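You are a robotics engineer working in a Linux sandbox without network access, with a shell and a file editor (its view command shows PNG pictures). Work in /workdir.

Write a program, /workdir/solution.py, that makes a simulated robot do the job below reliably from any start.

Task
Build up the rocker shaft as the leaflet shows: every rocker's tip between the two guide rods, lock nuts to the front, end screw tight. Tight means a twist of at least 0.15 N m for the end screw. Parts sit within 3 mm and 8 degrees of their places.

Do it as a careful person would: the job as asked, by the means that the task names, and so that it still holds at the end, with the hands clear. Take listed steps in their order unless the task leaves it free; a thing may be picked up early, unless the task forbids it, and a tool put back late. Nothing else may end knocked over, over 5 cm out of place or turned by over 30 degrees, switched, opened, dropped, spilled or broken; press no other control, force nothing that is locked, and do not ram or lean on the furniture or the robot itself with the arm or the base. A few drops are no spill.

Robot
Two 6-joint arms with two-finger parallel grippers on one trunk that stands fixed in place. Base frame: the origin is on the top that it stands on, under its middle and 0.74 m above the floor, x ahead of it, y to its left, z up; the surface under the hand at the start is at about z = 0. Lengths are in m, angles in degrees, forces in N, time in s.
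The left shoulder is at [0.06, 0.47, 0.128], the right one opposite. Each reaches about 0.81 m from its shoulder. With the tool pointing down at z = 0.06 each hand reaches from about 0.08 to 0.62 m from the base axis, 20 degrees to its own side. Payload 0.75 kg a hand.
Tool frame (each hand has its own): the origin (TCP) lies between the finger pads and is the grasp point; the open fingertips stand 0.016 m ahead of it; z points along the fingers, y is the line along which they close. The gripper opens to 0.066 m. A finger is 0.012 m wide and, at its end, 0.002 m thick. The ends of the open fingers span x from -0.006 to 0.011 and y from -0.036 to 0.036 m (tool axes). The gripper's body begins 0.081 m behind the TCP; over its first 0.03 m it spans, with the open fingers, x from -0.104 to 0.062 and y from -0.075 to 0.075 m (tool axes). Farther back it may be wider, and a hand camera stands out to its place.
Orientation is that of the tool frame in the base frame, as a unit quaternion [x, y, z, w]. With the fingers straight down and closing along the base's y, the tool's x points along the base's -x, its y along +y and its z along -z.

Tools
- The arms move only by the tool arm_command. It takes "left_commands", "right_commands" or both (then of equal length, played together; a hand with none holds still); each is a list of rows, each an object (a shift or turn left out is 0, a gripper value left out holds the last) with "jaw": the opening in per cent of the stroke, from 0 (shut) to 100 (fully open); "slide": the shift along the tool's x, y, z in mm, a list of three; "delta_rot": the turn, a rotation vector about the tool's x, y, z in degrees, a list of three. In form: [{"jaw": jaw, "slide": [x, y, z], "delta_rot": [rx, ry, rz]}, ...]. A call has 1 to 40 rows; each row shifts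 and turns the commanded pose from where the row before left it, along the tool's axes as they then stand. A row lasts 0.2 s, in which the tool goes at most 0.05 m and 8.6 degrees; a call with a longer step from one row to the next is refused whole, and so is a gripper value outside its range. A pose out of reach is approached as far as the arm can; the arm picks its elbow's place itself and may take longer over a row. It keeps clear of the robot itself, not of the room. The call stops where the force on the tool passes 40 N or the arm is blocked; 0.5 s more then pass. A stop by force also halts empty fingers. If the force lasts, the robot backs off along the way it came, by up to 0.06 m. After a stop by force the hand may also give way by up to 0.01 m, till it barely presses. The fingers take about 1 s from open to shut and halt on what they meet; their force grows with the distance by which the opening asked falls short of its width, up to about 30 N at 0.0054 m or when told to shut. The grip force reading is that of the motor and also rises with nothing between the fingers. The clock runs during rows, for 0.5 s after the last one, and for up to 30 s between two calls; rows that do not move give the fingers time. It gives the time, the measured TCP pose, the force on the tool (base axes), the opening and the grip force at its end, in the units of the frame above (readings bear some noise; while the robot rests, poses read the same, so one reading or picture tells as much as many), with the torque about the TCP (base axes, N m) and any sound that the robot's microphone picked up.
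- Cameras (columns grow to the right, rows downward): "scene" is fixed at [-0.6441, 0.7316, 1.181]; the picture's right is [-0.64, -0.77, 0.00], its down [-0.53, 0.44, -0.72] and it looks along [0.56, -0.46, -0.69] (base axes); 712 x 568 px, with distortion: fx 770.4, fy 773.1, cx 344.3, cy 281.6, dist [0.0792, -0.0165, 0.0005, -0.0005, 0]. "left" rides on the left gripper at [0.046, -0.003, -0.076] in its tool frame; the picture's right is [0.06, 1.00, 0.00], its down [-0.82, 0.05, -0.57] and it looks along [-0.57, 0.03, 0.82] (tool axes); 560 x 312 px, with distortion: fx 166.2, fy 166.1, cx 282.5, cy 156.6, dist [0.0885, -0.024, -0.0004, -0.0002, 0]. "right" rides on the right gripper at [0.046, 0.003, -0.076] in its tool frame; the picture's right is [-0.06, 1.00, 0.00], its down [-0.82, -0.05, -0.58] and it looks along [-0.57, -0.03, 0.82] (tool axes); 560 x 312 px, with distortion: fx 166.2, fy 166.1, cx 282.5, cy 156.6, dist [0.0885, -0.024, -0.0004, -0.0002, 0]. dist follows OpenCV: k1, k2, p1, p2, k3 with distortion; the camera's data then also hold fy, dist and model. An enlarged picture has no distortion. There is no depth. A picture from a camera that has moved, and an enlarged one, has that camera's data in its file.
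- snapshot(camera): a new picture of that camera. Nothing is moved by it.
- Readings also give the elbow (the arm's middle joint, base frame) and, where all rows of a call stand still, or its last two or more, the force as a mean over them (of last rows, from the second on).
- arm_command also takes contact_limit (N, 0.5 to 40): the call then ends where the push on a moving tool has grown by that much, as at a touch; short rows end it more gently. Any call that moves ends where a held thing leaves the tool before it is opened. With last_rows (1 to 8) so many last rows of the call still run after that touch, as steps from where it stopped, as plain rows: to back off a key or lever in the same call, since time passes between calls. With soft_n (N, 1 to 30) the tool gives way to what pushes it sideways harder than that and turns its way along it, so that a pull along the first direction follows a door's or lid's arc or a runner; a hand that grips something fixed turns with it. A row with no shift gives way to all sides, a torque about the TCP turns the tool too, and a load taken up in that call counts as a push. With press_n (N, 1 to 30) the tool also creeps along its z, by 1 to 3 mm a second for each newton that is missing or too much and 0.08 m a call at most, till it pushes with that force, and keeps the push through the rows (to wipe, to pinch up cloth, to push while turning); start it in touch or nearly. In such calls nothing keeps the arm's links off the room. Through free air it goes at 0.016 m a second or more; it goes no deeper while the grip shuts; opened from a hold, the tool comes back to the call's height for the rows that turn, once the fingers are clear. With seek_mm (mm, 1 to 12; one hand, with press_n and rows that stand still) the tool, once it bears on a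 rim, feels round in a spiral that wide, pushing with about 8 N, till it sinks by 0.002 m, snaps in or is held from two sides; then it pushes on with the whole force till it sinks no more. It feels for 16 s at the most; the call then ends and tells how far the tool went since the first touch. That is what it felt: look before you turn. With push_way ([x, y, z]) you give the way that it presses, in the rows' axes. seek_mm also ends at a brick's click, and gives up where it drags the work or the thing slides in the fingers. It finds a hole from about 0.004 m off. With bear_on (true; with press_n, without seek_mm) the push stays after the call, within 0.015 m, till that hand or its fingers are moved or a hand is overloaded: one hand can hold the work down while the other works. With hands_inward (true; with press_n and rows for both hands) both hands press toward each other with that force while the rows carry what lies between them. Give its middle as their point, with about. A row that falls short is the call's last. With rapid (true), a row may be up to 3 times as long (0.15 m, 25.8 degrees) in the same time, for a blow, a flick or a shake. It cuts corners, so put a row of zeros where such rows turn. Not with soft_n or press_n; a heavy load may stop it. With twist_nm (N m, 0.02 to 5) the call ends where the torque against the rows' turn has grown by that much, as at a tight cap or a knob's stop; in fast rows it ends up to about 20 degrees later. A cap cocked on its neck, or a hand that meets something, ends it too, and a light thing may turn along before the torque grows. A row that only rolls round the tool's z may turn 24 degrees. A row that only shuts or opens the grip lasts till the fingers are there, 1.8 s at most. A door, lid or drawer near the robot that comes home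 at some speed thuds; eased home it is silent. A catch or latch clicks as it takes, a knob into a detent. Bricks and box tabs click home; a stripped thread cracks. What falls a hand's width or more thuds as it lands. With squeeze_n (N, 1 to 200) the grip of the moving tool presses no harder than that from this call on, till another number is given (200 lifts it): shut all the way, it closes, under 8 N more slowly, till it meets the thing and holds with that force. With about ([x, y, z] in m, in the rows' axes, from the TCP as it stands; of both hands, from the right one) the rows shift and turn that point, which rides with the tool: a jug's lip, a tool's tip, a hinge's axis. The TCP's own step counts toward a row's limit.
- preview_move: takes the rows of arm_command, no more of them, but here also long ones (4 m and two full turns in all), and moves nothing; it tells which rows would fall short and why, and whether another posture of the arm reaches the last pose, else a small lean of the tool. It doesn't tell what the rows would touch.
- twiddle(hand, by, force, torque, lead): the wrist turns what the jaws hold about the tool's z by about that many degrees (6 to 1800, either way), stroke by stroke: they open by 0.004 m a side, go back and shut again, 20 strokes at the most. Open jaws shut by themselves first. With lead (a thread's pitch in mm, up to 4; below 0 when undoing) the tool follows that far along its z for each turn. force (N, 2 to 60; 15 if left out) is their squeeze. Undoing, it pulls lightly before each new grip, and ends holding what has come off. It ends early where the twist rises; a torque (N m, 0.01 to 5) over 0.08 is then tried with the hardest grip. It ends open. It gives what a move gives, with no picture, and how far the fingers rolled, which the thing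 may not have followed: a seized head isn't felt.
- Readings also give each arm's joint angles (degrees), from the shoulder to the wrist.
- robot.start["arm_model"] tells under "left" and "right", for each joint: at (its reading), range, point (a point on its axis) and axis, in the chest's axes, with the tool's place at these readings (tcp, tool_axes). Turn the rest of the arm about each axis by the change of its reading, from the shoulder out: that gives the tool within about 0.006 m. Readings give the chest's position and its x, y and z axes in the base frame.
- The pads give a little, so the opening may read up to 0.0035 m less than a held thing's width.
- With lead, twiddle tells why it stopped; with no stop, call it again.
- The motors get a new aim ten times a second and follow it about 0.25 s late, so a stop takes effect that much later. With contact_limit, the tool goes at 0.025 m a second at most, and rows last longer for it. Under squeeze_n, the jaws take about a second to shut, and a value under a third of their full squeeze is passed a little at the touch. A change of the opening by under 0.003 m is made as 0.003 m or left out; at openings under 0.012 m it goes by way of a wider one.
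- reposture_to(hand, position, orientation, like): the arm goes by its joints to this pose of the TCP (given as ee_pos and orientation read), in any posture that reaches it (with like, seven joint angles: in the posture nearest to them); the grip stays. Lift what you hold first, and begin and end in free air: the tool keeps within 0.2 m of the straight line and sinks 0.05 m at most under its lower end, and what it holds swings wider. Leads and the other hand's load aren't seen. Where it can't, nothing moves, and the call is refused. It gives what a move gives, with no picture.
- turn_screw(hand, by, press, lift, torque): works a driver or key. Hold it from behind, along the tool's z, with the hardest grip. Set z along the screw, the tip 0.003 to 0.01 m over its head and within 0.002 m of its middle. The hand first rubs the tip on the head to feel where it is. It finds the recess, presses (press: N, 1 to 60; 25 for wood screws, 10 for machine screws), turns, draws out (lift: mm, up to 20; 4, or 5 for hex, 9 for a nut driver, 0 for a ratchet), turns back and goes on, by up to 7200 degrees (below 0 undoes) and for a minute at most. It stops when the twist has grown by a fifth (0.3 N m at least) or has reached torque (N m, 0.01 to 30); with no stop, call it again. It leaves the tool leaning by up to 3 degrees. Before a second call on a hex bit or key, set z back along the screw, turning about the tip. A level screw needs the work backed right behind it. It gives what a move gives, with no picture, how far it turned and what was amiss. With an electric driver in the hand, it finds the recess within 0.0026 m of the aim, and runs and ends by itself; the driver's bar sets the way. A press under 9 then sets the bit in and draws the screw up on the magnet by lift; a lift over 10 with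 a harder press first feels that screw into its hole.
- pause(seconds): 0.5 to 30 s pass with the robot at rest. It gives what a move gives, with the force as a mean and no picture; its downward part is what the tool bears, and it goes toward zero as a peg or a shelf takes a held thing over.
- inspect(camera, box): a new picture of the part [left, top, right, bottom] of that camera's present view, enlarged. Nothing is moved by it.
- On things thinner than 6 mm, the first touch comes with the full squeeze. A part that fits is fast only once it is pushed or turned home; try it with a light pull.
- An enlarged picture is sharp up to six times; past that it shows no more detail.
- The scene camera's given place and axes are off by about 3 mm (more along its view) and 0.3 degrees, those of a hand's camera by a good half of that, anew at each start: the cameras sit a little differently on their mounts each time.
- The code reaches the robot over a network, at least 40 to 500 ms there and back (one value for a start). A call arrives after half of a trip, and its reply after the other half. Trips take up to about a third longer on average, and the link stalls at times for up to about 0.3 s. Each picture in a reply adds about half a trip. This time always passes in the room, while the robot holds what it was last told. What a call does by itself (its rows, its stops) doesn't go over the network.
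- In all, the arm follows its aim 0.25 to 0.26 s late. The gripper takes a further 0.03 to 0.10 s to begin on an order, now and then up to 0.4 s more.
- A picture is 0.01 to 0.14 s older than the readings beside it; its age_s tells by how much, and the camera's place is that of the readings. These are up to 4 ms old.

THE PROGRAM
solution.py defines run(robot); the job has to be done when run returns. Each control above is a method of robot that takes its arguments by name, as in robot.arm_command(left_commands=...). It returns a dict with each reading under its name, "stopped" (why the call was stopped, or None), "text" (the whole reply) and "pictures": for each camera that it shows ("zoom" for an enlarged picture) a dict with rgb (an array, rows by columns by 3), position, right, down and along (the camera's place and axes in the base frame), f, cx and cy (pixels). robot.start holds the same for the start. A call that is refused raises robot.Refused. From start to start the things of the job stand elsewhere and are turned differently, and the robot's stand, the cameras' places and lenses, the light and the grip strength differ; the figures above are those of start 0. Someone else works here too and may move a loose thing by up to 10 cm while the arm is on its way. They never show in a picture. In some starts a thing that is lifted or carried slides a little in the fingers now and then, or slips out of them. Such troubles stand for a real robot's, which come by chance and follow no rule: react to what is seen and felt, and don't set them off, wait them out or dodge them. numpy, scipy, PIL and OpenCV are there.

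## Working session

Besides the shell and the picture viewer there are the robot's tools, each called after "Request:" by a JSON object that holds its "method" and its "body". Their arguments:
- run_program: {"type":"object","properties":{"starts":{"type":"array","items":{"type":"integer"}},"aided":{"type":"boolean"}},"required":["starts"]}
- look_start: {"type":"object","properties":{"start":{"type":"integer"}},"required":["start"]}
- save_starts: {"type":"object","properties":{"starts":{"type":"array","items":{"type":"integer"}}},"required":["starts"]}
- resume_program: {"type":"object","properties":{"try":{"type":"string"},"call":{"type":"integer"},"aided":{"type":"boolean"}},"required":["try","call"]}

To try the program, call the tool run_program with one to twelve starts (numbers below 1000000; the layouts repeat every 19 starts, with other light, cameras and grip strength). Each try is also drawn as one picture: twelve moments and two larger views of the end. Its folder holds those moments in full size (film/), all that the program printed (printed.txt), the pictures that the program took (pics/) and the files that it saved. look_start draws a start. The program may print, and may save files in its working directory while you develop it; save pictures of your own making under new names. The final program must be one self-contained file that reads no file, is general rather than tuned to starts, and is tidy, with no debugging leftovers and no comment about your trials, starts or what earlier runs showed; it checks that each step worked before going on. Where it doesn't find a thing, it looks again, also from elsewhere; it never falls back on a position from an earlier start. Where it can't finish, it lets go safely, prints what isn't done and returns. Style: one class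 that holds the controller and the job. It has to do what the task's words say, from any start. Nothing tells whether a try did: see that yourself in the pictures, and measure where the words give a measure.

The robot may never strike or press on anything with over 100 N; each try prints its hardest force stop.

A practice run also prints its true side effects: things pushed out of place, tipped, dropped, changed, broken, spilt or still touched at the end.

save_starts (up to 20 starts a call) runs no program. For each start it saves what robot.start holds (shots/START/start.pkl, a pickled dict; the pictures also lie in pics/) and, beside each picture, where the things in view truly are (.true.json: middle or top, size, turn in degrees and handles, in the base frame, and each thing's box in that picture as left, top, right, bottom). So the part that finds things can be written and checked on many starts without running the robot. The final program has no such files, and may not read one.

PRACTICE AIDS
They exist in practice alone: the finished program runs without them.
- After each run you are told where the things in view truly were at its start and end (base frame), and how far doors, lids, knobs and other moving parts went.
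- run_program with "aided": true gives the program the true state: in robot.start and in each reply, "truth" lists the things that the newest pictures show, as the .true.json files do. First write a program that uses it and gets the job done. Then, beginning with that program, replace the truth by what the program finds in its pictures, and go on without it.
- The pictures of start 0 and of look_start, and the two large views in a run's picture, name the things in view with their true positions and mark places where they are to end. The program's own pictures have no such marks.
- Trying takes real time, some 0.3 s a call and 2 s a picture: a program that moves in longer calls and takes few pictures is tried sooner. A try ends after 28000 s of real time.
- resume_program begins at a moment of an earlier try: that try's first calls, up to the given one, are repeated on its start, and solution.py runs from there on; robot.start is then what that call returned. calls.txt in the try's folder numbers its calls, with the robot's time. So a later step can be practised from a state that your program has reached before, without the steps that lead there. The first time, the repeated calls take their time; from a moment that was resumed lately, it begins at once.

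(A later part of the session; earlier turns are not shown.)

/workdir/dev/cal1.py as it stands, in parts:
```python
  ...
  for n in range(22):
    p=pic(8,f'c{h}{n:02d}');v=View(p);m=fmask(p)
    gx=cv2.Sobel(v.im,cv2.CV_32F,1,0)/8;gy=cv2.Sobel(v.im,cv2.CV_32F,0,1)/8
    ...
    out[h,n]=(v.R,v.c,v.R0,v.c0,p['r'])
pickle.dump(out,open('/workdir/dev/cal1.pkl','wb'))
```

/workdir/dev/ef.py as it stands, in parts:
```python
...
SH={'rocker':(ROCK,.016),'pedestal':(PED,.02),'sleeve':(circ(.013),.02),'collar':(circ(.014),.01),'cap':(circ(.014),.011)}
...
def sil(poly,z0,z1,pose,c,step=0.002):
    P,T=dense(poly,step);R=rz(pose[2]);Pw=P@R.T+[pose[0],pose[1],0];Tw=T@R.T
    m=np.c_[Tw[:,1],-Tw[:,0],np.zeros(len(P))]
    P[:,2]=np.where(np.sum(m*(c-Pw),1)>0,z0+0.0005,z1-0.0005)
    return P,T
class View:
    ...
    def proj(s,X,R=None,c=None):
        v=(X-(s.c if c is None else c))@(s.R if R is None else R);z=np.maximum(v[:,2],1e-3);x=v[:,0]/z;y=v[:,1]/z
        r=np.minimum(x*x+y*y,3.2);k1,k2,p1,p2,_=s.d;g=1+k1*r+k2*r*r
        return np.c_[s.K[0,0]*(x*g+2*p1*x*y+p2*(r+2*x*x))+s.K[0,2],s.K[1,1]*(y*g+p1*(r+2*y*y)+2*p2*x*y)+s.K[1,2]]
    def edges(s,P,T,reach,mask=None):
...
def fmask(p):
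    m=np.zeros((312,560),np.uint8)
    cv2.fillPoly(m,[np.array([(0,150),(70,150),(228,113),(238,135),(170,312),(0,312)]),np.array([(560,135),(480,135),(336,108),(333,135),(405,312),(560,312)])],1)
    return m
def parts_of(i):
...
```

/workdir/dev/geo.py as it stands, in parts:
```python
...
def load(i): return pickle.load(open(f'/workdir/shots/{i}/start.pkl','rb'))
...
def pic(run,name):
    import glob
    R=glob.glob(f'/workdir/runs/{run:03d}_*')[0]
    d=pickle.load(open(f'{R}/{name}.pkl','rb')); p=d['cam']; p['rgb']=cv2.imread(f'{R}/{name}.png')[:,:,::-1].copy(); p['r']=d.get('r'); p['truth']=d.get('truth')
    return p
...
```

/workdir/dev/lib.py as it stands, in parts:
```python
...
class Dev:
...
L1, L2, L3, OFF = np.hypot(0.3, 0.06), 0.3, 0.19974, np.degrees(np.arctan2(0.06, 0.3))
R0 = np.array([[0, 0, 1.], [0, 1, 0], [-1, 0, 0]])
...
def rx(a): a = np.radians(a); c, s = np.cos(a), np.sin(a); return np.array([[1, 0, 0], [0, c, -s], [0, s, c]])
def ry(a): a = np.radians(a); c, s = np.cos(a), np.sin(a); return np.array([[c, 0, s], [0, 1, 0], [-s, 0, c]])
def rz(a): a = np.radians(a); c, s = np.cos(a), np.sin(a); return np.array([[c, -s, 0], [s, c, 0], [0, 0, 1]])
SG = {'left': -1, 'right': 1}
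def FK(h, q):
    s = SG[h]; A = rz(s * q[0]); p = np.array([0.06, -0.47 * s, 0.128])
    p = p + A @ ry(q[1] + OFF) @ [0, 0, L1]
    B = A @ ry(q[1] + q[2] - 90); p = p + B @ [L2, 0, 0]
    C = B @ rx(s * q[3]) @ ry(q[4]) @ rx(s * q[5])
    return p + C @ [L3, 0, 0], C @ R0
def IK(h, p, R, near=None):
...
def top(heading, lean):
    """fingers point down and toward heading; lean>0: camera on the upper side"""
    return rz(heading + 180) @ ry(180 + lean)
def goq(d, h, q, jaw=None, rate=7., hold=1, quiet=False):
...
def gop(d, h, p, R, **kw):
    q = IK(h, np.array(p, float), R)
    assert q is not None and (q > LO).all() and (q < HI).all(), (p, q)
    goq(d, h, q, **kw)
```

```bash
cd /workdir/dev; cat > cal2.py <<'EOF'
from ef import *
parts=parts_of(7)
plate=np.array([(.0514,.0695),(-.0556,.0695),(-.0556,-.068),(.0514,-.068)])
objs=parts+[['plate',np.array([0.253,0.002,0.])]]
D=pickle.load(open('cal1.pkl','rb'))
V={}
for (h,n),(R,c,_,_,r) in D.items():
    if (h,n) in(('l',17),('r',20),('r',2)): continue
    p=pic(8,f'c{h}{n:02d}');v=View(p);v.R,v.c=R,c;v.m=fmask(p);v.r=r;V[h,n]=v
grow={k:0. for k in list(SH)+['plate']}
def match(v,reach):
    out=[]
    for k,pose in objs:
        poly,h=SH.get(k,(plate,0.01));P,T=sil(poly,0,h,pose,v.c,0.002 if k!='plate' else 0.005);R=rz(pose[2])
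        q,n,w=v.edges(P@R.T+[pose[0],pose[1],0],T@R.T,reach,v.m);ok=w>0
        out.append((P[ok],q[ok],n[ok],w[ok]))
    return out
keys=list(V)
for it in range(5):
    reach=[3,2.5,2,1.5,1.5][it]
    M={k:match(V[k],reach) for k in keys}
    N=6*len(keys)+3*len(objs)+1;A=np.zeros((N,N));b=np.zeros(N);rs=[]
    for a,k in enumerate(keys):
        v=V[k]
        for j,(P,q,n,w) in enumerate(M[k]):
            if len(P)<4: continue
            pose=objs[j][1]
            def f(x):
                X=P@rz(pose[2]+np.degrees(x[8])).T+[pose[0]+x[6],pose[1]+x[7],0]
                return np.sum((v.proj(X,Rot.from_rotvec(x[:3]).as_matrix()@v.R,v.c+x[3:6])-q)*n,1)
            r=f(np.zeros(9));Jm=np.array([(f(e*1e-5)-r)/1e-5 for e in np.eye(9)]+[np.ones(len(r))]).T
            W=w**2/(1+(r/0.5)**2);idx=np.r_[6*a:6*a+6,6*len(keys)+3*j:6*len(keys)+3*j+3,N-1]
            A[np.ix_(idx,idx)]+=Jm.T@(Jm*W[:,None]);b[idx]-=Jm.T@(W*r);rs+=list(r)
    p0=parts_of(7)
    for j in range(len(objs)):
        i=6*len(keys)+3*j
        for t in range(3):
            wt=(1/0.0004)**2 if t<2 and j<len(p0) else 1;A[i+t,i+t]+=wt
            if t<2 and j<len(p0): b[i+t]+=wt*(p0[j][1][t]-objs[j][1][t])
        if objs[j][0] in('collar','sleeve','cap'):A[i+2,i+2]+=1e9
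    x=np.linalg.solve(A+np.eye(N)*1e-3,b)
    for a,k in enumerate(keys): v=V[k];v.R=Rot.from_rotvec(x[6*a:6*a+3]).as_matrix()@v.R;v.c=v.c+x[6*a+3:6*a+6]
    for j in range(len(objs)): i=6*len(keys)+3*j;objs[j][1]=objs[j][1]+[x[i],x[i+1],np.degrees(x[i+2])]
    print(np.median(np.abs(rs)),x[-1])
print(objs[-1]);print(np.array([(o[1]-p[1])*[1000,1000,1] for o,p in zip(objs,p0)]).round(1).T)
pickle.dump({k:(V[k].R,V[k].c,V[k].R0,V[k].c0,V[k].r) for k in keys},open('cal2.pkl','wb'))
EOF
time python3 cal2.py
cat > cal3.py <<'EOF'
from ef import *
D=pickle.load(open('cal2.pkl','rb'))
def chain(h,q):
    s=SG[h];A=rz(s*q[0]);o=[np.array([0.06,-0.47*s,0.128])]*2;ax=[np.array([0,0,s]),A[:,1]]
    e=o[0]+A@ry(q[1]+OFF)@[0,0,L1];B=A@ry(q[1]+q[2]-90);w=e+B@[L2,0,0];B2=B@rx(s*q[3]);C=B2@ry(q[4])
    o+=[e,w,w,w];ax+=[A[:,1],s*B[:,0],B2[:,1],s*C[:,0]]
    return np.array(o),np.array(ax)
def grav(h,q):
    o,ax=chain(h,q);p,R=FK(h,q)
    ms=[(0.8,(o[1]+o[2])/2+0.3*(o[2]-o[1]),1),(0.75,(o[2]+o[3])/2+0.1*(o[3]-o[2]),2),(0.6,o[3]+R@[-0.012,0,0.095],5)]
    return np.array([sum(np.dot(np.cross(c-o[j],[0,0,-9.81*m]),ax[j]) for m,c,k in ms if k>=j) for j in range(6)])
for h in('left','right'):
    ks=[k for k in D if k[0]==h[0]];Q=[];DQ=[];TR=[];FR=[]
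    Ms=[];ts=[]
    for k in ks:
        R,c,Rr,cr,r=D[k];p=np.array(r[h+'_ee_pos']);T=Rot.from_quat(r[h+'_orientation']).as_matrix();Ms.append(T.T@Rr);ts.append(T.T@(cr-p))
    M=Rot.from_matrix(Ms).mean().as_matrix();t=np.mean(ts,0)
    for k in ks:
        R,c,Rr,cr,r=D[k];T=Rr@M.T;p=cr-T@t;q=IK(h,p,T);Tt=R@M.T;pt=c-Tt@t;qt=IK(h,pt,Tt)
        cmd=pickle.load(open(f'/workdir/runs/008_start7/c{k[0]}{k[1]:02d}.cmd','rb'))[h]
        Q.append(q);DQ.append(qt-q);FR.append(IK(h,*cmd)-q);TR.append((pt,Tt))
        print(k[1],'tcp',((pt-p)*1000).round(1),'dq',(qt-q).round(1),'g',grav(h,q)[1:].round(1),'cmd-q',FR[-1].round(2))
    pickle.dump((Q,TR,FR,M,t),open(f'cal3{h}.pkl','wb'))
EOF
python3 cal3.py
```

```text
0.49164122341039673 0.21589280915542217
0.451742216920162 0.20767228454196196
0.4223964810156181 0.18603763815420962
0.40219132600992713 0.1581578513127711
0.3880021795519491 0.1539504682367049
['plate', array([ 0.2522,  0.0027, -0.0125])]
[[-0.   0.  -0.2  0.4 -0.2  0.2 -0.3  0.3 -0.1 -0.5  0.2  0.1  0.1  0.2]
 [ 0.  -0.1  0.4 -0.1  0.2  0.   0.1 -0.3 -0.7 -0.4  0.6  0.5 -0.  -0.1]
 [ 0.   0.3  0.2 -0.5  0.   0.  -0.4  0.5  0.  -0.4  0.4  0.1 -0.   0. ]]
0 tcp [-1.8 -4.8  5.1] dq [-0.8  1.2 -1.5  2.2  2.2  2.4] g [ 2.3  2.8 -0.1 -0.   0. ] cmd-q [ 0.59  0.38 -0.73 -0.22  0.53  0.17]
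1 tcp [-6.9 -1.3  1.8] dq [ 0.3  0.  -0.2  1.7  0.9  3.1] g [ 1.7  3.  -0.1  0.  -0. ] cmd-q [ 0.42 -0.21 -0.7  -0.06  0.21  0.47]
2 tcp [-2.4  2.   3.2] dq [-2.  -0.7  1.   3.5  0.7 -0.3] g [ 3.2  2.9 -0.1 -0.   0. ] cmd-q [-0.18  0.32 -0.64 -0.01  0.51  0.1 ]
3 tcp [-3.4  4.6  0.9] dq [-1.6 -1.1  1.1  3.7  0.4 -0. ] g [ 2.4  3.  -0.   0.1  0. ] cmd-q [ 0.04 -0.09 -0.22  0.46  0.46 -0.12]
4 tcp [ 0.8 -2.7  4.6] dq [-1.1  0.8 -0.7  2.5  1.6  1.6] g [ 4.   2.8 -0.2 -0.1 -0. ] cmd-q [-0.05  0.36 -0.51  0.16  0.07 -0.02]
5 tcp [-0.4  1.9  3.1] dq [-2.1 -0.5  0.8  4.3  1.3 -0.9] g [ 1.9  3.  -0.2  0.1  0. ] cmd-q [ 0.43 -0.28 -0.04 -0.37  0.31  1.08]
6 tcp [-2.6  0.4  2.4] dq [-1.1 -0.1  0.4  2.7  0.9  0.9] g [ 3.   3.  -0.2  0.   0. ] cmd-q [ 0.37  0.55 -0.77  0.18  0.36 -0.07]
7 tcp [-2.5  4.1  2.1] dq [-2.1 -0.8  1.1  3.9  0.5 -0.4] g [ 3.9  3.  -0.1  0.   0. ] cmd-q [-0.18  0.48 -0.75  0.03  0.23  0.42]
8 tcp [-3.7 -0.9  4.2] dq [-0.8 -0.6  0.2  2.4  0.9  1.6] g [ 1.3  3.1 -0.2  0.1 -0. ] cmd-q [-0.13 -0.32 -0.   -0.12  0.12  0.32]
9 tcp [-7.5 -1.3  0.6] dq [ 1.3 -0.3  0.2  0.4  0.1  4.3] g [ 1.2  3.2 -0.1  0.2  0. ] cmd-q [ 0.34  0.17 -1.08 -0.15  0.37  0.78]
10 tcp [-2.7  0.3  3.2] dq [-1.7 -0.4  0.5  3.1  0.9  0.4] g [ 2.8  2.8 -0.1 -0.  -0. ] cmd-q [-0.09  0.45 -0.68 -0.04  0.24 -0.1 ]
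11 tcp [-4.1  1.1  2.1] dq [-1.5  0.3  0.   2.9  1.5  0.5] g [ 1.2  3.1 -0.2  0.1  0. ] cmd-q [ 0.28 -0.15 -0.23  0.69  0.24  0.43]
12 tcp [-2.4  5.5  5. ] dq [-2.2 -1.5  1.5  4.   1.1 -1.3] g [ 2.5  3.1 -0.2  0.1  0. ] cmd-q [-0.42  0.64 -0.89  0.68  0.41 -0.33]
13 tcp [-1.6  2.8  5.9] dq [-2.  -0.9  1.   3.5  1.3 -0.4] g [ 2.4  3.  -0.2  0.   0. ] cmd-q [-0.19 -0.33  0.02  0.33  0.42  0.11]
14 tcp [-3.3  9.8  2.7] dq [-1.9 -1.9  2.4  3.8  0.1  0.1] g [ 4.   3.1 -0.1  0.2  0. ] cmd-q [ 0.14  0.66 -0.91  0.44  0.16  0.34]
15 tcp [-2.3  9.4  5.2] dq [-2.  -1.6  2.   3.5  0.6 -0.1] g [ 3.9  3.  -0.2  0.1 -0. ] cmd-q [-0.47 -0.36 -0.08  0.72  0.34 -0.26]
16 tcp [-3. 14.  1.] dq [-2.4 -3.3  5.   4.6 -1.4 -1. ] g [ 4.9  3.1 -0.1  0.2 -0. ] cmd-q [-0.31  0.53 -0.92 -0.06  0.14  0.38]
18 tcp [-5.5 14.7  0.2] dq [-1.7 -4.7  7.2  3.7 -3.2  0.2] g [ 5.6  3.  -0.   0.1  0. ] cmd-q [-0.52  0.51 -0.83  0.52  0.25  0.32]
19 tcp [-1.4 11.6  3.5] dq [-2.1 -2.5  3.6  4.1 -0.6 -0.4] g [ 5.4  3.1 -0.1  0.2 -0. ] cmd-q [-0.4  -0.96  0.39  0.7  -0.21 -0.37]
20 tcp [-2.1 14.   2.2] dq [-2.5 -3.1  5.2  3.9 -1.  -1.5] g [ 5.2  2.9 -0.2  0.1 -0. ] cmd-q [-0.25  0.55 -0.88  0.58  0.24 -0.23]
21 tcp [-0.6 12.1  2.3] dq [-2.4 -2.5  4.   3.6 -0.7 -0.9] g [ 5.2  2.9 -0.1  0.  -0. ] cmd-q [ 0.23 -0.29  0.68  0.02 -0.25 -0.52]
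0 tcp [-5.8 11.9  2.1] dq [ 3.4  0.6 -1.4 -2.6 -2.4  6.1] g [ 2.7  2.9 -0.2  0.   0. ] cmd-q [ 0.23  0.11  0.05  1.27  0.16 -0.69]
1 tcp [-2.8  8.7  5.1] dq [ 3.1 -0.5 -0.6 -2.  -2.1  4.8] g [ 1.5  3.1 -0.1  0.1 -0. ] cmd-q [-0.21 -0.34 -0.72  0.66  0.38  0.24]
3 tcp [-4.6  8.7  4.2] dq [ 3.  -0.8 -0.3 -1.2 -3.1  4.5] g [ 1.8  3.1 -0.2  0.  -0. ] cmd-q [-0.64 -0.55 -0.9   1.25  0.35 -0.68]
4 tcp [ 1.3  5.  -0.3] dq [ 0.5 -0.7  0.8  0.2 -2.7  1.6] g [ 2.9  3.1 -0.2 -0.  -0. ] cmd-q [-0.36  0.   -0.55  0.75 -0.01 -0.5 ]
5 tcp [2.2 7.3 0.6] dq [ 0.2  0.2  0.   0.8 -2.1  1.1] g [ 3.2  3.1 -0.1  0.  -0. ] cmd-q [ 0.21  0.25 -0.78  0.75  0.16  0.01]
6 tcp [-3.1  8.8 -0.5] dq [ 2.4 -0.6  0.5 -1.6 -2.8  3.7] g [ 4.2  2.9 -0.1 -0.  -0. ] cmd-q [-0.12 -0.14 -0.57  0.66  0.02 -0.48]
7 tcp [-1.2  5.5  2.6] dq [ 1.7 -0.6  0.3 -1.  -2.6  3.3] g [ 2.6  3.  -0.2  0.1  0. ] cmd-q [ 0.52 -0.96  0.37  0.75  0.01  0.83]
8 tcp [-1.5 10.2  5.6] dq [ 2.9  0.4 -1.5 -1.4 -1.5  4.8] g [ 1.3  3.1 -0.2  0.   0. ] cmd-q [ 0.2  -0.14  0.02  0.8   0.34 -0.72]
9 tcp [-8.7 13.7 10. ] dq [ 4.9  1.3 -2.3 -4.6 -1.4  7.8] g [ 1.   3.3 -0.1  0.2  0. ] cmd-q [ 0.1  -0.55 -0.38  1.11 -0.5  -0.06]
10 tcp [0.2 7.7 2.4] dq [ 1.2 -0.1 -0.2 -0.4 -2.   2.5] g [ 2.8  3.1 -0.1  0.1 -0. ] cmd-q [-0.28  0.01 -0.9   0.78  0.21 -0.15]
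11 tcp [-5.1  8.   0.7] dq [ 2.  -1.1  0.9 -0.5 -3.6  2.8] g [ 3.5  2.9 -0.1 -0.  -0. ] cmd-q [ 0.1   0.21 -1.08  1.06  0.38 -0.58]
12 tcp [-3.8  8.7  0.6] dq [ 2.3 -0.7  0.5 -1.2 -2.8  3.7] g [ 3.6  2.9 -0.1 -0.   0. ] cmd-q [-0.18  0.12  0.08  0.52  0.15 -0.39]
13 tcp [-1.5  7.2  2.8] dq [ 2.  -0.3 -0.4 -0.4 -1.8  3.2] g [ 1.5  2.9 -0.2 -0.  -0. ] cmd-q [ 0.24 -0.5   0.19  1.01  0.04 -0.16]
14 tcp [-5.5 14.3  0.7] dq [ 2.   0.1 -0.4 -1.1 -2.6  3. ] g [ 5.6  2.8 -0.1  0.  -0. ] cmd-q [ 0.04  0.15 -1.05  0.63  0.31 -0.55]
15 tcp [-9.4 18.   5.4] dq [ 2.8  2.1 -3.7 -1.9 -0.4  3.7] g [ 5.   3.  -0.   0.1  0. ] cmd-q [-0.03 -1.12 -0.14  0.68  0.05  0.43]
16 tcp [-4.  14.3  2.7] dq [ 1.9  0.7 -1.3 -1.2 -2.4  3.3] g [ 5.1  3.  -0.2  0.1 -0. ] cmd-q [-0.62  0.03 -0.79  1.17  0.22 -0.62]
17 tcp [-3.2 16.4  0.3] dq [ 1.9  1.4 -2.2 -0.9 -1.6  3.4] g [ 5.5  2.9 -0.1  0.  -0. ] cmd-q [-0.56 -0.24 -0.65  0.6   0.06 -0.23]
18 tcp [-7.6 10.8  2. ] dq [ 2.6 -0.6  0.4 -1.3 -3.6  3.4] g [ 3.3  3.  -0.2  0.1 -0. ] cmd-q [-0.62 -0.88  0.43  1.24 -0.08 -0.26]
19 tcp [-7.1 15.6  0.1] dq [ 2.   1.  -1.7 -1.3 -2.2  3. ] g [ 6.5  2.8 -0.2  0.1 -0. ] cmd-q [-0.45 -0.89  0.58  0.86 -0.8   0.01]
21 tcp [-8.6 17.1  3.9] dq [ 2.6  1.7 -2.9 -1.8 -0.8  3.3] g [ 5.5  3.  -0.   0.1  0. ] cmd-q [-0.29 -0.55 -0.35  0.72 -0.32  0.18]
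real	0m4.496s
user	0m4.380s
sys	0m0.203s
```

```bash
cd /workdir/dev; cat > cal4.py <<'EOF'
from ef import *
exec(open('cal3.py').read().split("for h in('left'")[0])
def model(h,q,fr,x,M,t):
    g=grav(h,q)
    qq=q+x['off']+x['comp']*g+x['back']*np.tanh(fr/0.15)+x['gain']*(q-[55,0,100,20,60,150])/50
    s=SG[h];A=Rot.from_rotvec(np.radians(np.r_[x['btilt'],0])).as_matrix()@rz(s*qq[0]);p=np.array([0.06,-0.47*s,0.128])+x['base']/1000
    p=p+A@ry(qq[1]+OFF)@[0,0,L1+x['len'][0]/1000];B=A@ry(qq[1]+qq[2]-90);p=p+B@[L2+x['len'][1]/1000,0,0]
    C=B@rx(s*qq[3])@ry(qq[4])@rx(s*qq[5]);p=p+C@[L3,0,0];R=C@R0
    R2=R@Rot.from_rotvec(np.radians(x['mrot'])).as_matrix();p=p+R@x['mpos']/1000
    return p,R2
size=dict(off=6,comp=6,back=6,gain=6,btilt=2,base=3,len=2,mrot=3,mpos=3)
sig=dict(off=3,comp=1,back=1,gain=1,btilt=1,base=10,len=10,mrot=2,mpos=10)
for h in('left','right'):
  Q,TR,FR,M,t=pickle.load(open(f'cal3{h}.pkl','rb'))
  for use in(['off'],['off','mpos'],['off','mpos','mrot'],['off','base'],['off','base','mpos'],['off','comp','mpos'],['off','mpos','base','comp'],['off','mpos','base','back'],list(size)):
    def un(v):
        x={k:np.zeros(n) for k,n in size.items()};i=0
        for k in use:x[k]=v[i:i+size[k]];i+=size[k]
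        return x
    def res(v,raw=False):
        x=un(v);out=[]
        for q,(pt,Tt),fr in zip(Q,TR,FR):
            p,R=model(h,q,fr,x,M,t);w=Rot.from_matrix(R@Tt.T).as_rotvec();g=np.array([pt[0],pt[1],0])
            out.append(np.r_[(p-pt+np.cross(w,g-pt))*1000,np.degrees(w)])
        out=np.array(out)
        if raw:return out
        return np.r_[(out/[1,1,1,.3,.3,.2]).ravel(),np.concatenate([x[k]/sig[k] for k in use])]
    s=least_squares(res,np.zeros(sum(size[k] for k in use)),loss='soft_l1');o=res(s.x,True)
    print(h,'+'.join(use) if len(use)<6 else 'all','mad',(1.48*np.median(np.abs(o),0)).round(2),' '.join(f'{k}{un(s.x)[k].round(1)}' for k in use))
EOF
python3 cal4.py
```

```text
left off mad [1.61 1.14 1.05 1.3  0.26 0.12] off[-1.2 -0.3  0.3  2.9  1.   1. ]
left off+mpos mad [0.74 1.05 1.33 1.07 0.31 0.14] off[-1.1 -0.2 -0.1  3.   1.1  1.1] mpos[-3.1  1.6  0.7]
left off+mpos+mrot mad [0.45 0.99 1.44 0.99 0.25 0.08] off[-1.1 -0.4 -0.1  2.9  1.1  0.8] mpos[-3.8  1.2  1.1] mrot[-0.2  0.3 -0.4]
left off+base mad [0.69 0.63 1.07 1.06 0.35 0.12] off[-0.8 -0.2 -0.4  3.   1.1  1.4] base[ 0.8  5.  -3.9]
left off+base+mpos mad [0.31 0.57 1.07 1.06 0.34 0.13] off[-0.9 -0.2 -0.4  3.1  1.1  1.3] base[ 1.1  3.6 -5. ] mpos[-0.1  1.2 -1.4]
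left off+comp+mpos mad [0.52 0.87 1.37 1.15 0.27 0.12] off[-1.  -0.6  0.1  3.1  1.2  1.2] comp[-0.   0.  -0.   0.3 -1.3 -0. ] mpos[-4.3  0.6  1.2]
left off+mpos+base+comp mad [0.35 0.46 1.14 1.05 0.34 0.13] off[-0.9 -0.3 -0.5  3.1  1.4  1.4] mpos[-0.6  0.6 -3.5] base[ 0.3  3.2 -7.7] comp[-0.   0.  -0.  -0.4 -1.5 -0. ]
left off+mpos+base+back mad [0.16 0.52 0.69 0.96 0.32 0.13] off[-0.9 -0.3 -0.3  3.1  1.1  1.3] mpos[-0.2  1.  -1.1] base[ 1.4  3.8 -4.8] back[ 0.   0.1  0.  -0.   0.   0. ]
left all mad [0.39 0.31 0.5  0.78 0.34 0.08] off[-0.8  0.4 -1.3  2.6  1.   1.1] comp[-0.  -0.1  0.1 -0.2  0.1 -0. ] back[-0.   0.  -0.1 -0.1 -0.1  0. ] gain[ 0.4  0.1  0.3 -0.1  0.2  0. ] btilt[-0.   0.4] base[ 0.8  1.2 -1.5] len[-5.1 -5.7] mrot[-0.1  0.2 -0.5] mpos[-1.1 -0.5 -2. ]
right off mad [3.21 2.04 1.19 0.71 0.69 0.14] off[ 1.7 -0.  -0.2 -0.8 -2.6  2.9]
right off+mpos mad [1.83 2.99 1.36 0.74 0.58 0.1 ] off[ 1.1  0.7 -0.  -0.7 -3.1  2. ] mpos[ 5.3 -4.6 -4.2]
right off+mpos+mrot mad [0.98 2.62 1.19 0.58 0.3  0.14] off[ 1.2  1.  -0.4 -0.4 -2.6  1.4] mpos[ 4.5 -5.2 -3.9] mrot[-0.8 -0.3  0.6]
right off+base mad [0.74 0.35 1.44 0.72 0.34 0.06] off[ 0.5  1.3 -0.4 -0.8 -3.2  1.4] base[-11.7  -0.5   7.1]
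right off+base+mpos mad [0.77 0.28 1.47 0.73 0.34 0.06] off[ 0.5  1.3 -0.4 -0.8 -3.2  1.3] base[-12.1   0.5   7.5] mpos[-1.  -0.4 -0.2]
right off+comp+mpos mad [1.33 2.53 1.43 0.74 0.56 0.1 ] off[ 0.9  0.8 -1.4 -0.8 -3.1  1.8] comp[-0.   0.   0.4 -0.6  1.3  0. ] mpos[ 6.4 -6.  -3.8]
right off+mpos+base+comp mad [0.34 0.26 1.18 0.8  0.42 0.07] off[ 0.3  2.5 -0.2 -0.7 -3.2  1.2] mpos[-0.6 -0.6 -0.5] base[-14.1  -1.9   7.6] comp[-0.  -0.1 -0.3 -0.1  0.6  0. ]
right off+mpos+base+back mad [0.63 0.36 1.36 0.78 0.39 0.07] off[ 0.5  1.3 -0.3 -0.7 -3.2  1.3] mpos[-1.3 -0.2  0.1] base[-12.1   0.5   7.9] back[ 0.   0.   0.  -0.1  0.  -0. ]
right all mad [0.38 0.28 0.84 0.63 0.39 0.08] off[ 0.4  3.  -0.3 -0.6 -3.   0.9] comp[ 0.  -0.1 -0.2 -0.  -0.2  0. ] back[-0.  -0.   0.  -0.1  0.  -0. ] gain[ 0.2 -0.  -0.2  0.1 -0.2  0.1] btilt[ 0.8 -0.3] base[-13.4  -4.    4.7] len[2.3 3.3] mrot[-0.2 -0.3  0.4] mpos[ 0.3 -1.5 -0.9]
```

```bash
cd /workdir
cat > dev/p1.py <<'EOF'
def run(robot):
    d = Dev(robot); log = []
    def rec(h, tag):
        log.append((tag, h, IK(h, *d.cmd[h]), {k: v for k, v in d.r.items() if k not in ('pictures', 'truth', 'text')}))
    gop(d, 'left', [0.2, 0.25, 0.3], top(-90, 33))
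    for h, p, R in (('right', [0.253, 0, 0.32], top(90, 33)), ('right', [0.2, -0.2, 0.1], top(90, 33)), ('left', [0.253, 0, 0.32], top(-90, 33))):
        if h == 'right': gop(d, h, [0.2, -0.2, 0.33], top(90, 33))
        gop(d, h, p, R, hold=3); q = IK(h, *d.cmd[h]); rec(h, 'a')
        for k in list(range(1, 7)) + list(range(5, -8, -1)) + list(range(-6, 8)) + [0, 0, 4, 4, -4, -4]:
            goq(d, h, q + 0.25 * k * np.array([1, 1, -1, 1, 1, 1]), hold=0, quiet=True); rec(h, k)
    pickle.dump(log, open('log.pkl', 'wb'))
    print('\n' * 1500)
EOF
cat dev/lib.py dev/p1.py > solution.py
```

```text
(no output)
```

Request:
{"method": "run_program", "body": {"starts": [7], "aided": true}}

```text
start 7: the program ran to its end; ended at 154 s after 123 calls; force stops 0; side effects: none; picture: runs/009_start7/film.png
truly, at the start (base frame, m): thrust collar middle [0.097, -0.033, 0.005], turned -120.0 degrees; exhaust rocker middle [0.124, 0.127, 0.008], turned -63.0 degrees; shaft pedestal middle [0.143, -0.201, 0.01], turned -114.0 degrees; intake rocker middle [0.2, 0.155, 0.008], turned -93.0 degrees; spacer sleeve middle [0.088, -0.121, 0.01], turned -106.0 degrees; intake rocker middle [0.267, 0.147, 0.008], turned -75.0 degrees; shaft pedestal middle [0.264, -0.183, 0.01], turned -77.0 degrees; exhaust rocker middle [0.211, 0.269, 0.008], turned -80.0 degrees; spacer sleeve middle [0.167, -0.272, 0.01], turned -98.0 degrees; exhaust rocker middle [0.334, 0.253, 0.008], turned -87.0 degrees; shaft pedestal middle [0.431, -0.16, 0.01], turned -104.0 degrees; intake rocker middle [0.342, 0.09, 0.008], turned -79.0 degrees; thrust collar middle [0.368, -0.086, 0.005], turned -73.0 degrees; shaft end cap middle [0.415, -0.227, 0.006], turned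 -56.0 degrees; end screw middle [0.257, -0.327, 0.031], turned -95.0 degrees; hex key middle [0.327, -0.332, 0.048], turned -95.0 degrees
truly, at the end (base frame, m): thrust collar middle [0.097, -0.033, 0.005], turned -120.0 degrees; exhaust rocker middle [0.124, 0.127, 0.008], turned -63.0 degrees; shaft pedestal middle [0.143, -0.201, 0.01], turned -114.0 degrees; intake rocker middle [0.2, 0.155, 0.008], turned -93.0 degrees; spacer sleeve middle [0.088, -0.121, 0.01], turned -106.0 degrees; intake rocker middle [0.267, 0.147, 0.008], turned -75.0 degrees; shaft pedestal middle [0.264, -0.183, 0.01], turned -77.0 degrees; exhaust rocker middle [0.211, 0.269, 0.008], turned -80.0 degrees; spacer sleeve middle [0.167, -0.272, 0.01], turned -98.0 degrees; exhaust rocker middle [0.334, 0.253, 0.008], turned -87.0 degrees; shaft pedestal middle [0.431, -0.16, 0.01], turned -104.0 degrees; intake rocker middle [0.342, 0.09, 0.008], turned -79.0 degrees; thrust collar middle [0.368, -0.086, 0.005], turned -73.0 degrees; shaft end cap middle [0.415, -0.227, 0.006], turned -56.0 degrees; end screw middle [0.257, -0.327, 0.031], turned -95.0 degrees; screw block middle [0.292, -0.329, 0.018], turned -95.0 degrees
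0.4  0.3  0.1] err_deg=[ 0.1 -0.7 -0.8] F=[3.1, -3.5, 5.2] w=0.0659 g=0.0 q=[38.4, -33.7, 0.0, 112.8, 25.7, 79.9, 127.5]  
goq t=9.9 right p=[ 0.2031 -0.2004  0.3277] err_mm=[ 3.1 -0.4 -2.3] err_deg=[-0.9 -0.8  0. ] F=[5.4, 3.6, 5.4] w=0.0659 g=0.1 q=[49.2, -25.5, 0.0, 101.5, 20.2, 78.9, 139.5]  
goq t=14.0 right p=[ 0.255  -0.001   0.3117] err_mm=[ 2.  -1.  -8.3] err_deg=[-1.6 -0.3  0.1] F=[-5.6, -12.4, -8.0] w=0.0659 g=0.0 q=[61.9, 12.4, 0.0, 63.3, 14.5, 76.3, 151.7]  
goq t=60.1 right p=[ 0.2008 -0.1977  0.3269] err_mm=[ 0.8  2.3 -3.1] err_deg=[-0.6 -0.5  0.2] F=[2.2, 6.3, 5.4] w=0.0659 g=0.1 q=[49.8, -25.5, 0.0, 101.8, 20.4, 78.3, 139.8]  
goq t=63.6 right p=[ 0.203  -0.1996  0.1012] err_mm=[3.  0.4 1.2] err_deg=[-0.2 -0.8  0.1] F=[0.4, 2.4, 5.2] w=0.0659 g=0.1 q=[49.0, -18.2, 0.0, 141.0, 36.0, 36.4, 113.0]  
goq t=111.5 left p=[0.2528 0.0033 0.3186] err_mm=[-0.2  3.3 -1.4] err_deg=[ 0.6 -0.4 -0. ] F=[-4.9, 10.2, -7.5] w=0.0659 g=0.0 q=[61.9, 11.3, 0.0, 63.8, 14.8, 75.8, 151.8]
```

```bash
cd /workdir/dev; cat > plot.py <<'EOF'
import numpy as np,cv2
def plot(series,W=420,H=300,title=''):
    im=np.full((H,W,3),255,np.uint8);X=np.concatenate([s[0] for s in series]);Y=np.concatenate([s[1] for s in series])
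    x0,x1,y0,y1=X.min(),X.max()+1e-9,Y.min(),Y.max()+1e-9
    f=lambda x,y:(int(45+(x-x0)/(x1-x0)*(W-55)),int(H-20-(y-y0)/(y1-y0)*(H-40)))
    cols=[(200,0,0),(0,0,220),(0,150,0),(0,150,200),(150,0,150),(0,0,0)]
    for k,(x,y) in enumerate(series):
        P=[f(a,b) for a,b in zip(x,y)]
        cv2.polylines(im,[np.array(P)],False,cols[k%6],1,cv2.LINE_AA)
        for p in P: cv2.circle(im,p,2,cols[k%6],-1)
    for y in np.linspace(y0,y1,5): cv2.putText(im,f'{y:.2f}',(0,f(x0,y)[1]+4),0,0.4,(0,0,0))
    for x in np.linspace(x0,x1,5): cv2.putText(im,f'{x:.2f}',(f(x,y0)[0]-20,H-4),0,0.4,(0,0,0))
    cv2.putText(im,title,(60,14),0,0.5,(0,0,0));return im
EOF
python3 - <<'EOF'
from ef import *
from plot import plot
import glob
log=pickle.load(open(sorted(glob.glob('../runs/*'))[-1]+'/log.pkl','rb'))
def qread(h,r):
    q=np.delete(r[h+'_joint angles'],2);p=np.array(r[h+'_ee_pos']);T=Rot.from_quat(r[h+'_orientation']).as_matrix()
    def f(x):
        a,B=FK(h,x);return np.r_[(x-q)/0.04,(a-p)/0.00006,np.degrees(Rot.from_matrix(B@T.T).as_rotvec())/0.04]
    s=least_squares(f,q);return s.x,s.fun
S=[]
for e in log:
    if e[0]=='a':S.append([])
    q,f=qread(e[1],e[3]);S[-1].append((e[2],q,e[3]['time_s']))
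print(f.round(1))
ims=[]
for j in range(6):
    ims.append(plot([(np.array([e[0][j]-s[0][0][j] for e in s]),np.array([e[0][j]-e[1][j] for e in s])) for s in S],title=f'J{j+1} cmd-q vs cmd'))
cv2.imwrite('../v/a.png',np.vstack([np.hstack(ims[:3]),np.hstack(ims[3:])]))
EOF
```

```text
[-0.5 -1.9  1.7 -0.4  2.  -0.1  0.4 -1.1  0.2  0.5  0.3 -0.1]
```

View /workdir/v/a.png

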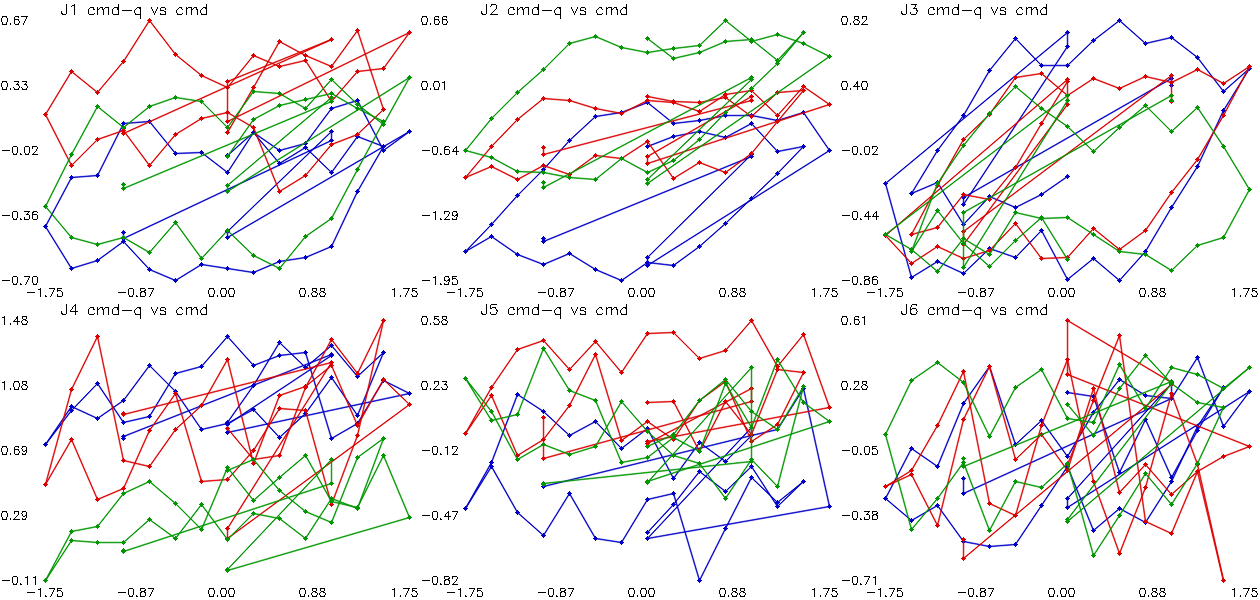

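```bash
cd /workdir/dev; python3 - <<'EOF'
from ef import *
from plot import plot
import glob
log=pickle.load(open(sorted(glob.glob('../runs/*'))[-1]+'/log.pkl','rb'))
S=[]
for e in log:
    if e[0]=='a':S.append([])
    S[-1].append((e[2],np.delete(e[3][e[1]+'_joint angles'],2),e[3],e[1]))
ims=[]
for s in (S[0],S[2]):
  for j in (0,1,4,5):
    t=np.arange(len(s));ims.append(plot([(t,np.array([e[0][j] for e in s])),(t,np.array([e[1][j] for e in s]))],title=f'J{j+1} cmd(blue) q(red)'))
cv2.imwrite('../v/a.png',np.vstack([np.hstack(ims[:4]),np.hstack(ims[4:])]))
EOF
```

```text
(no output)
```

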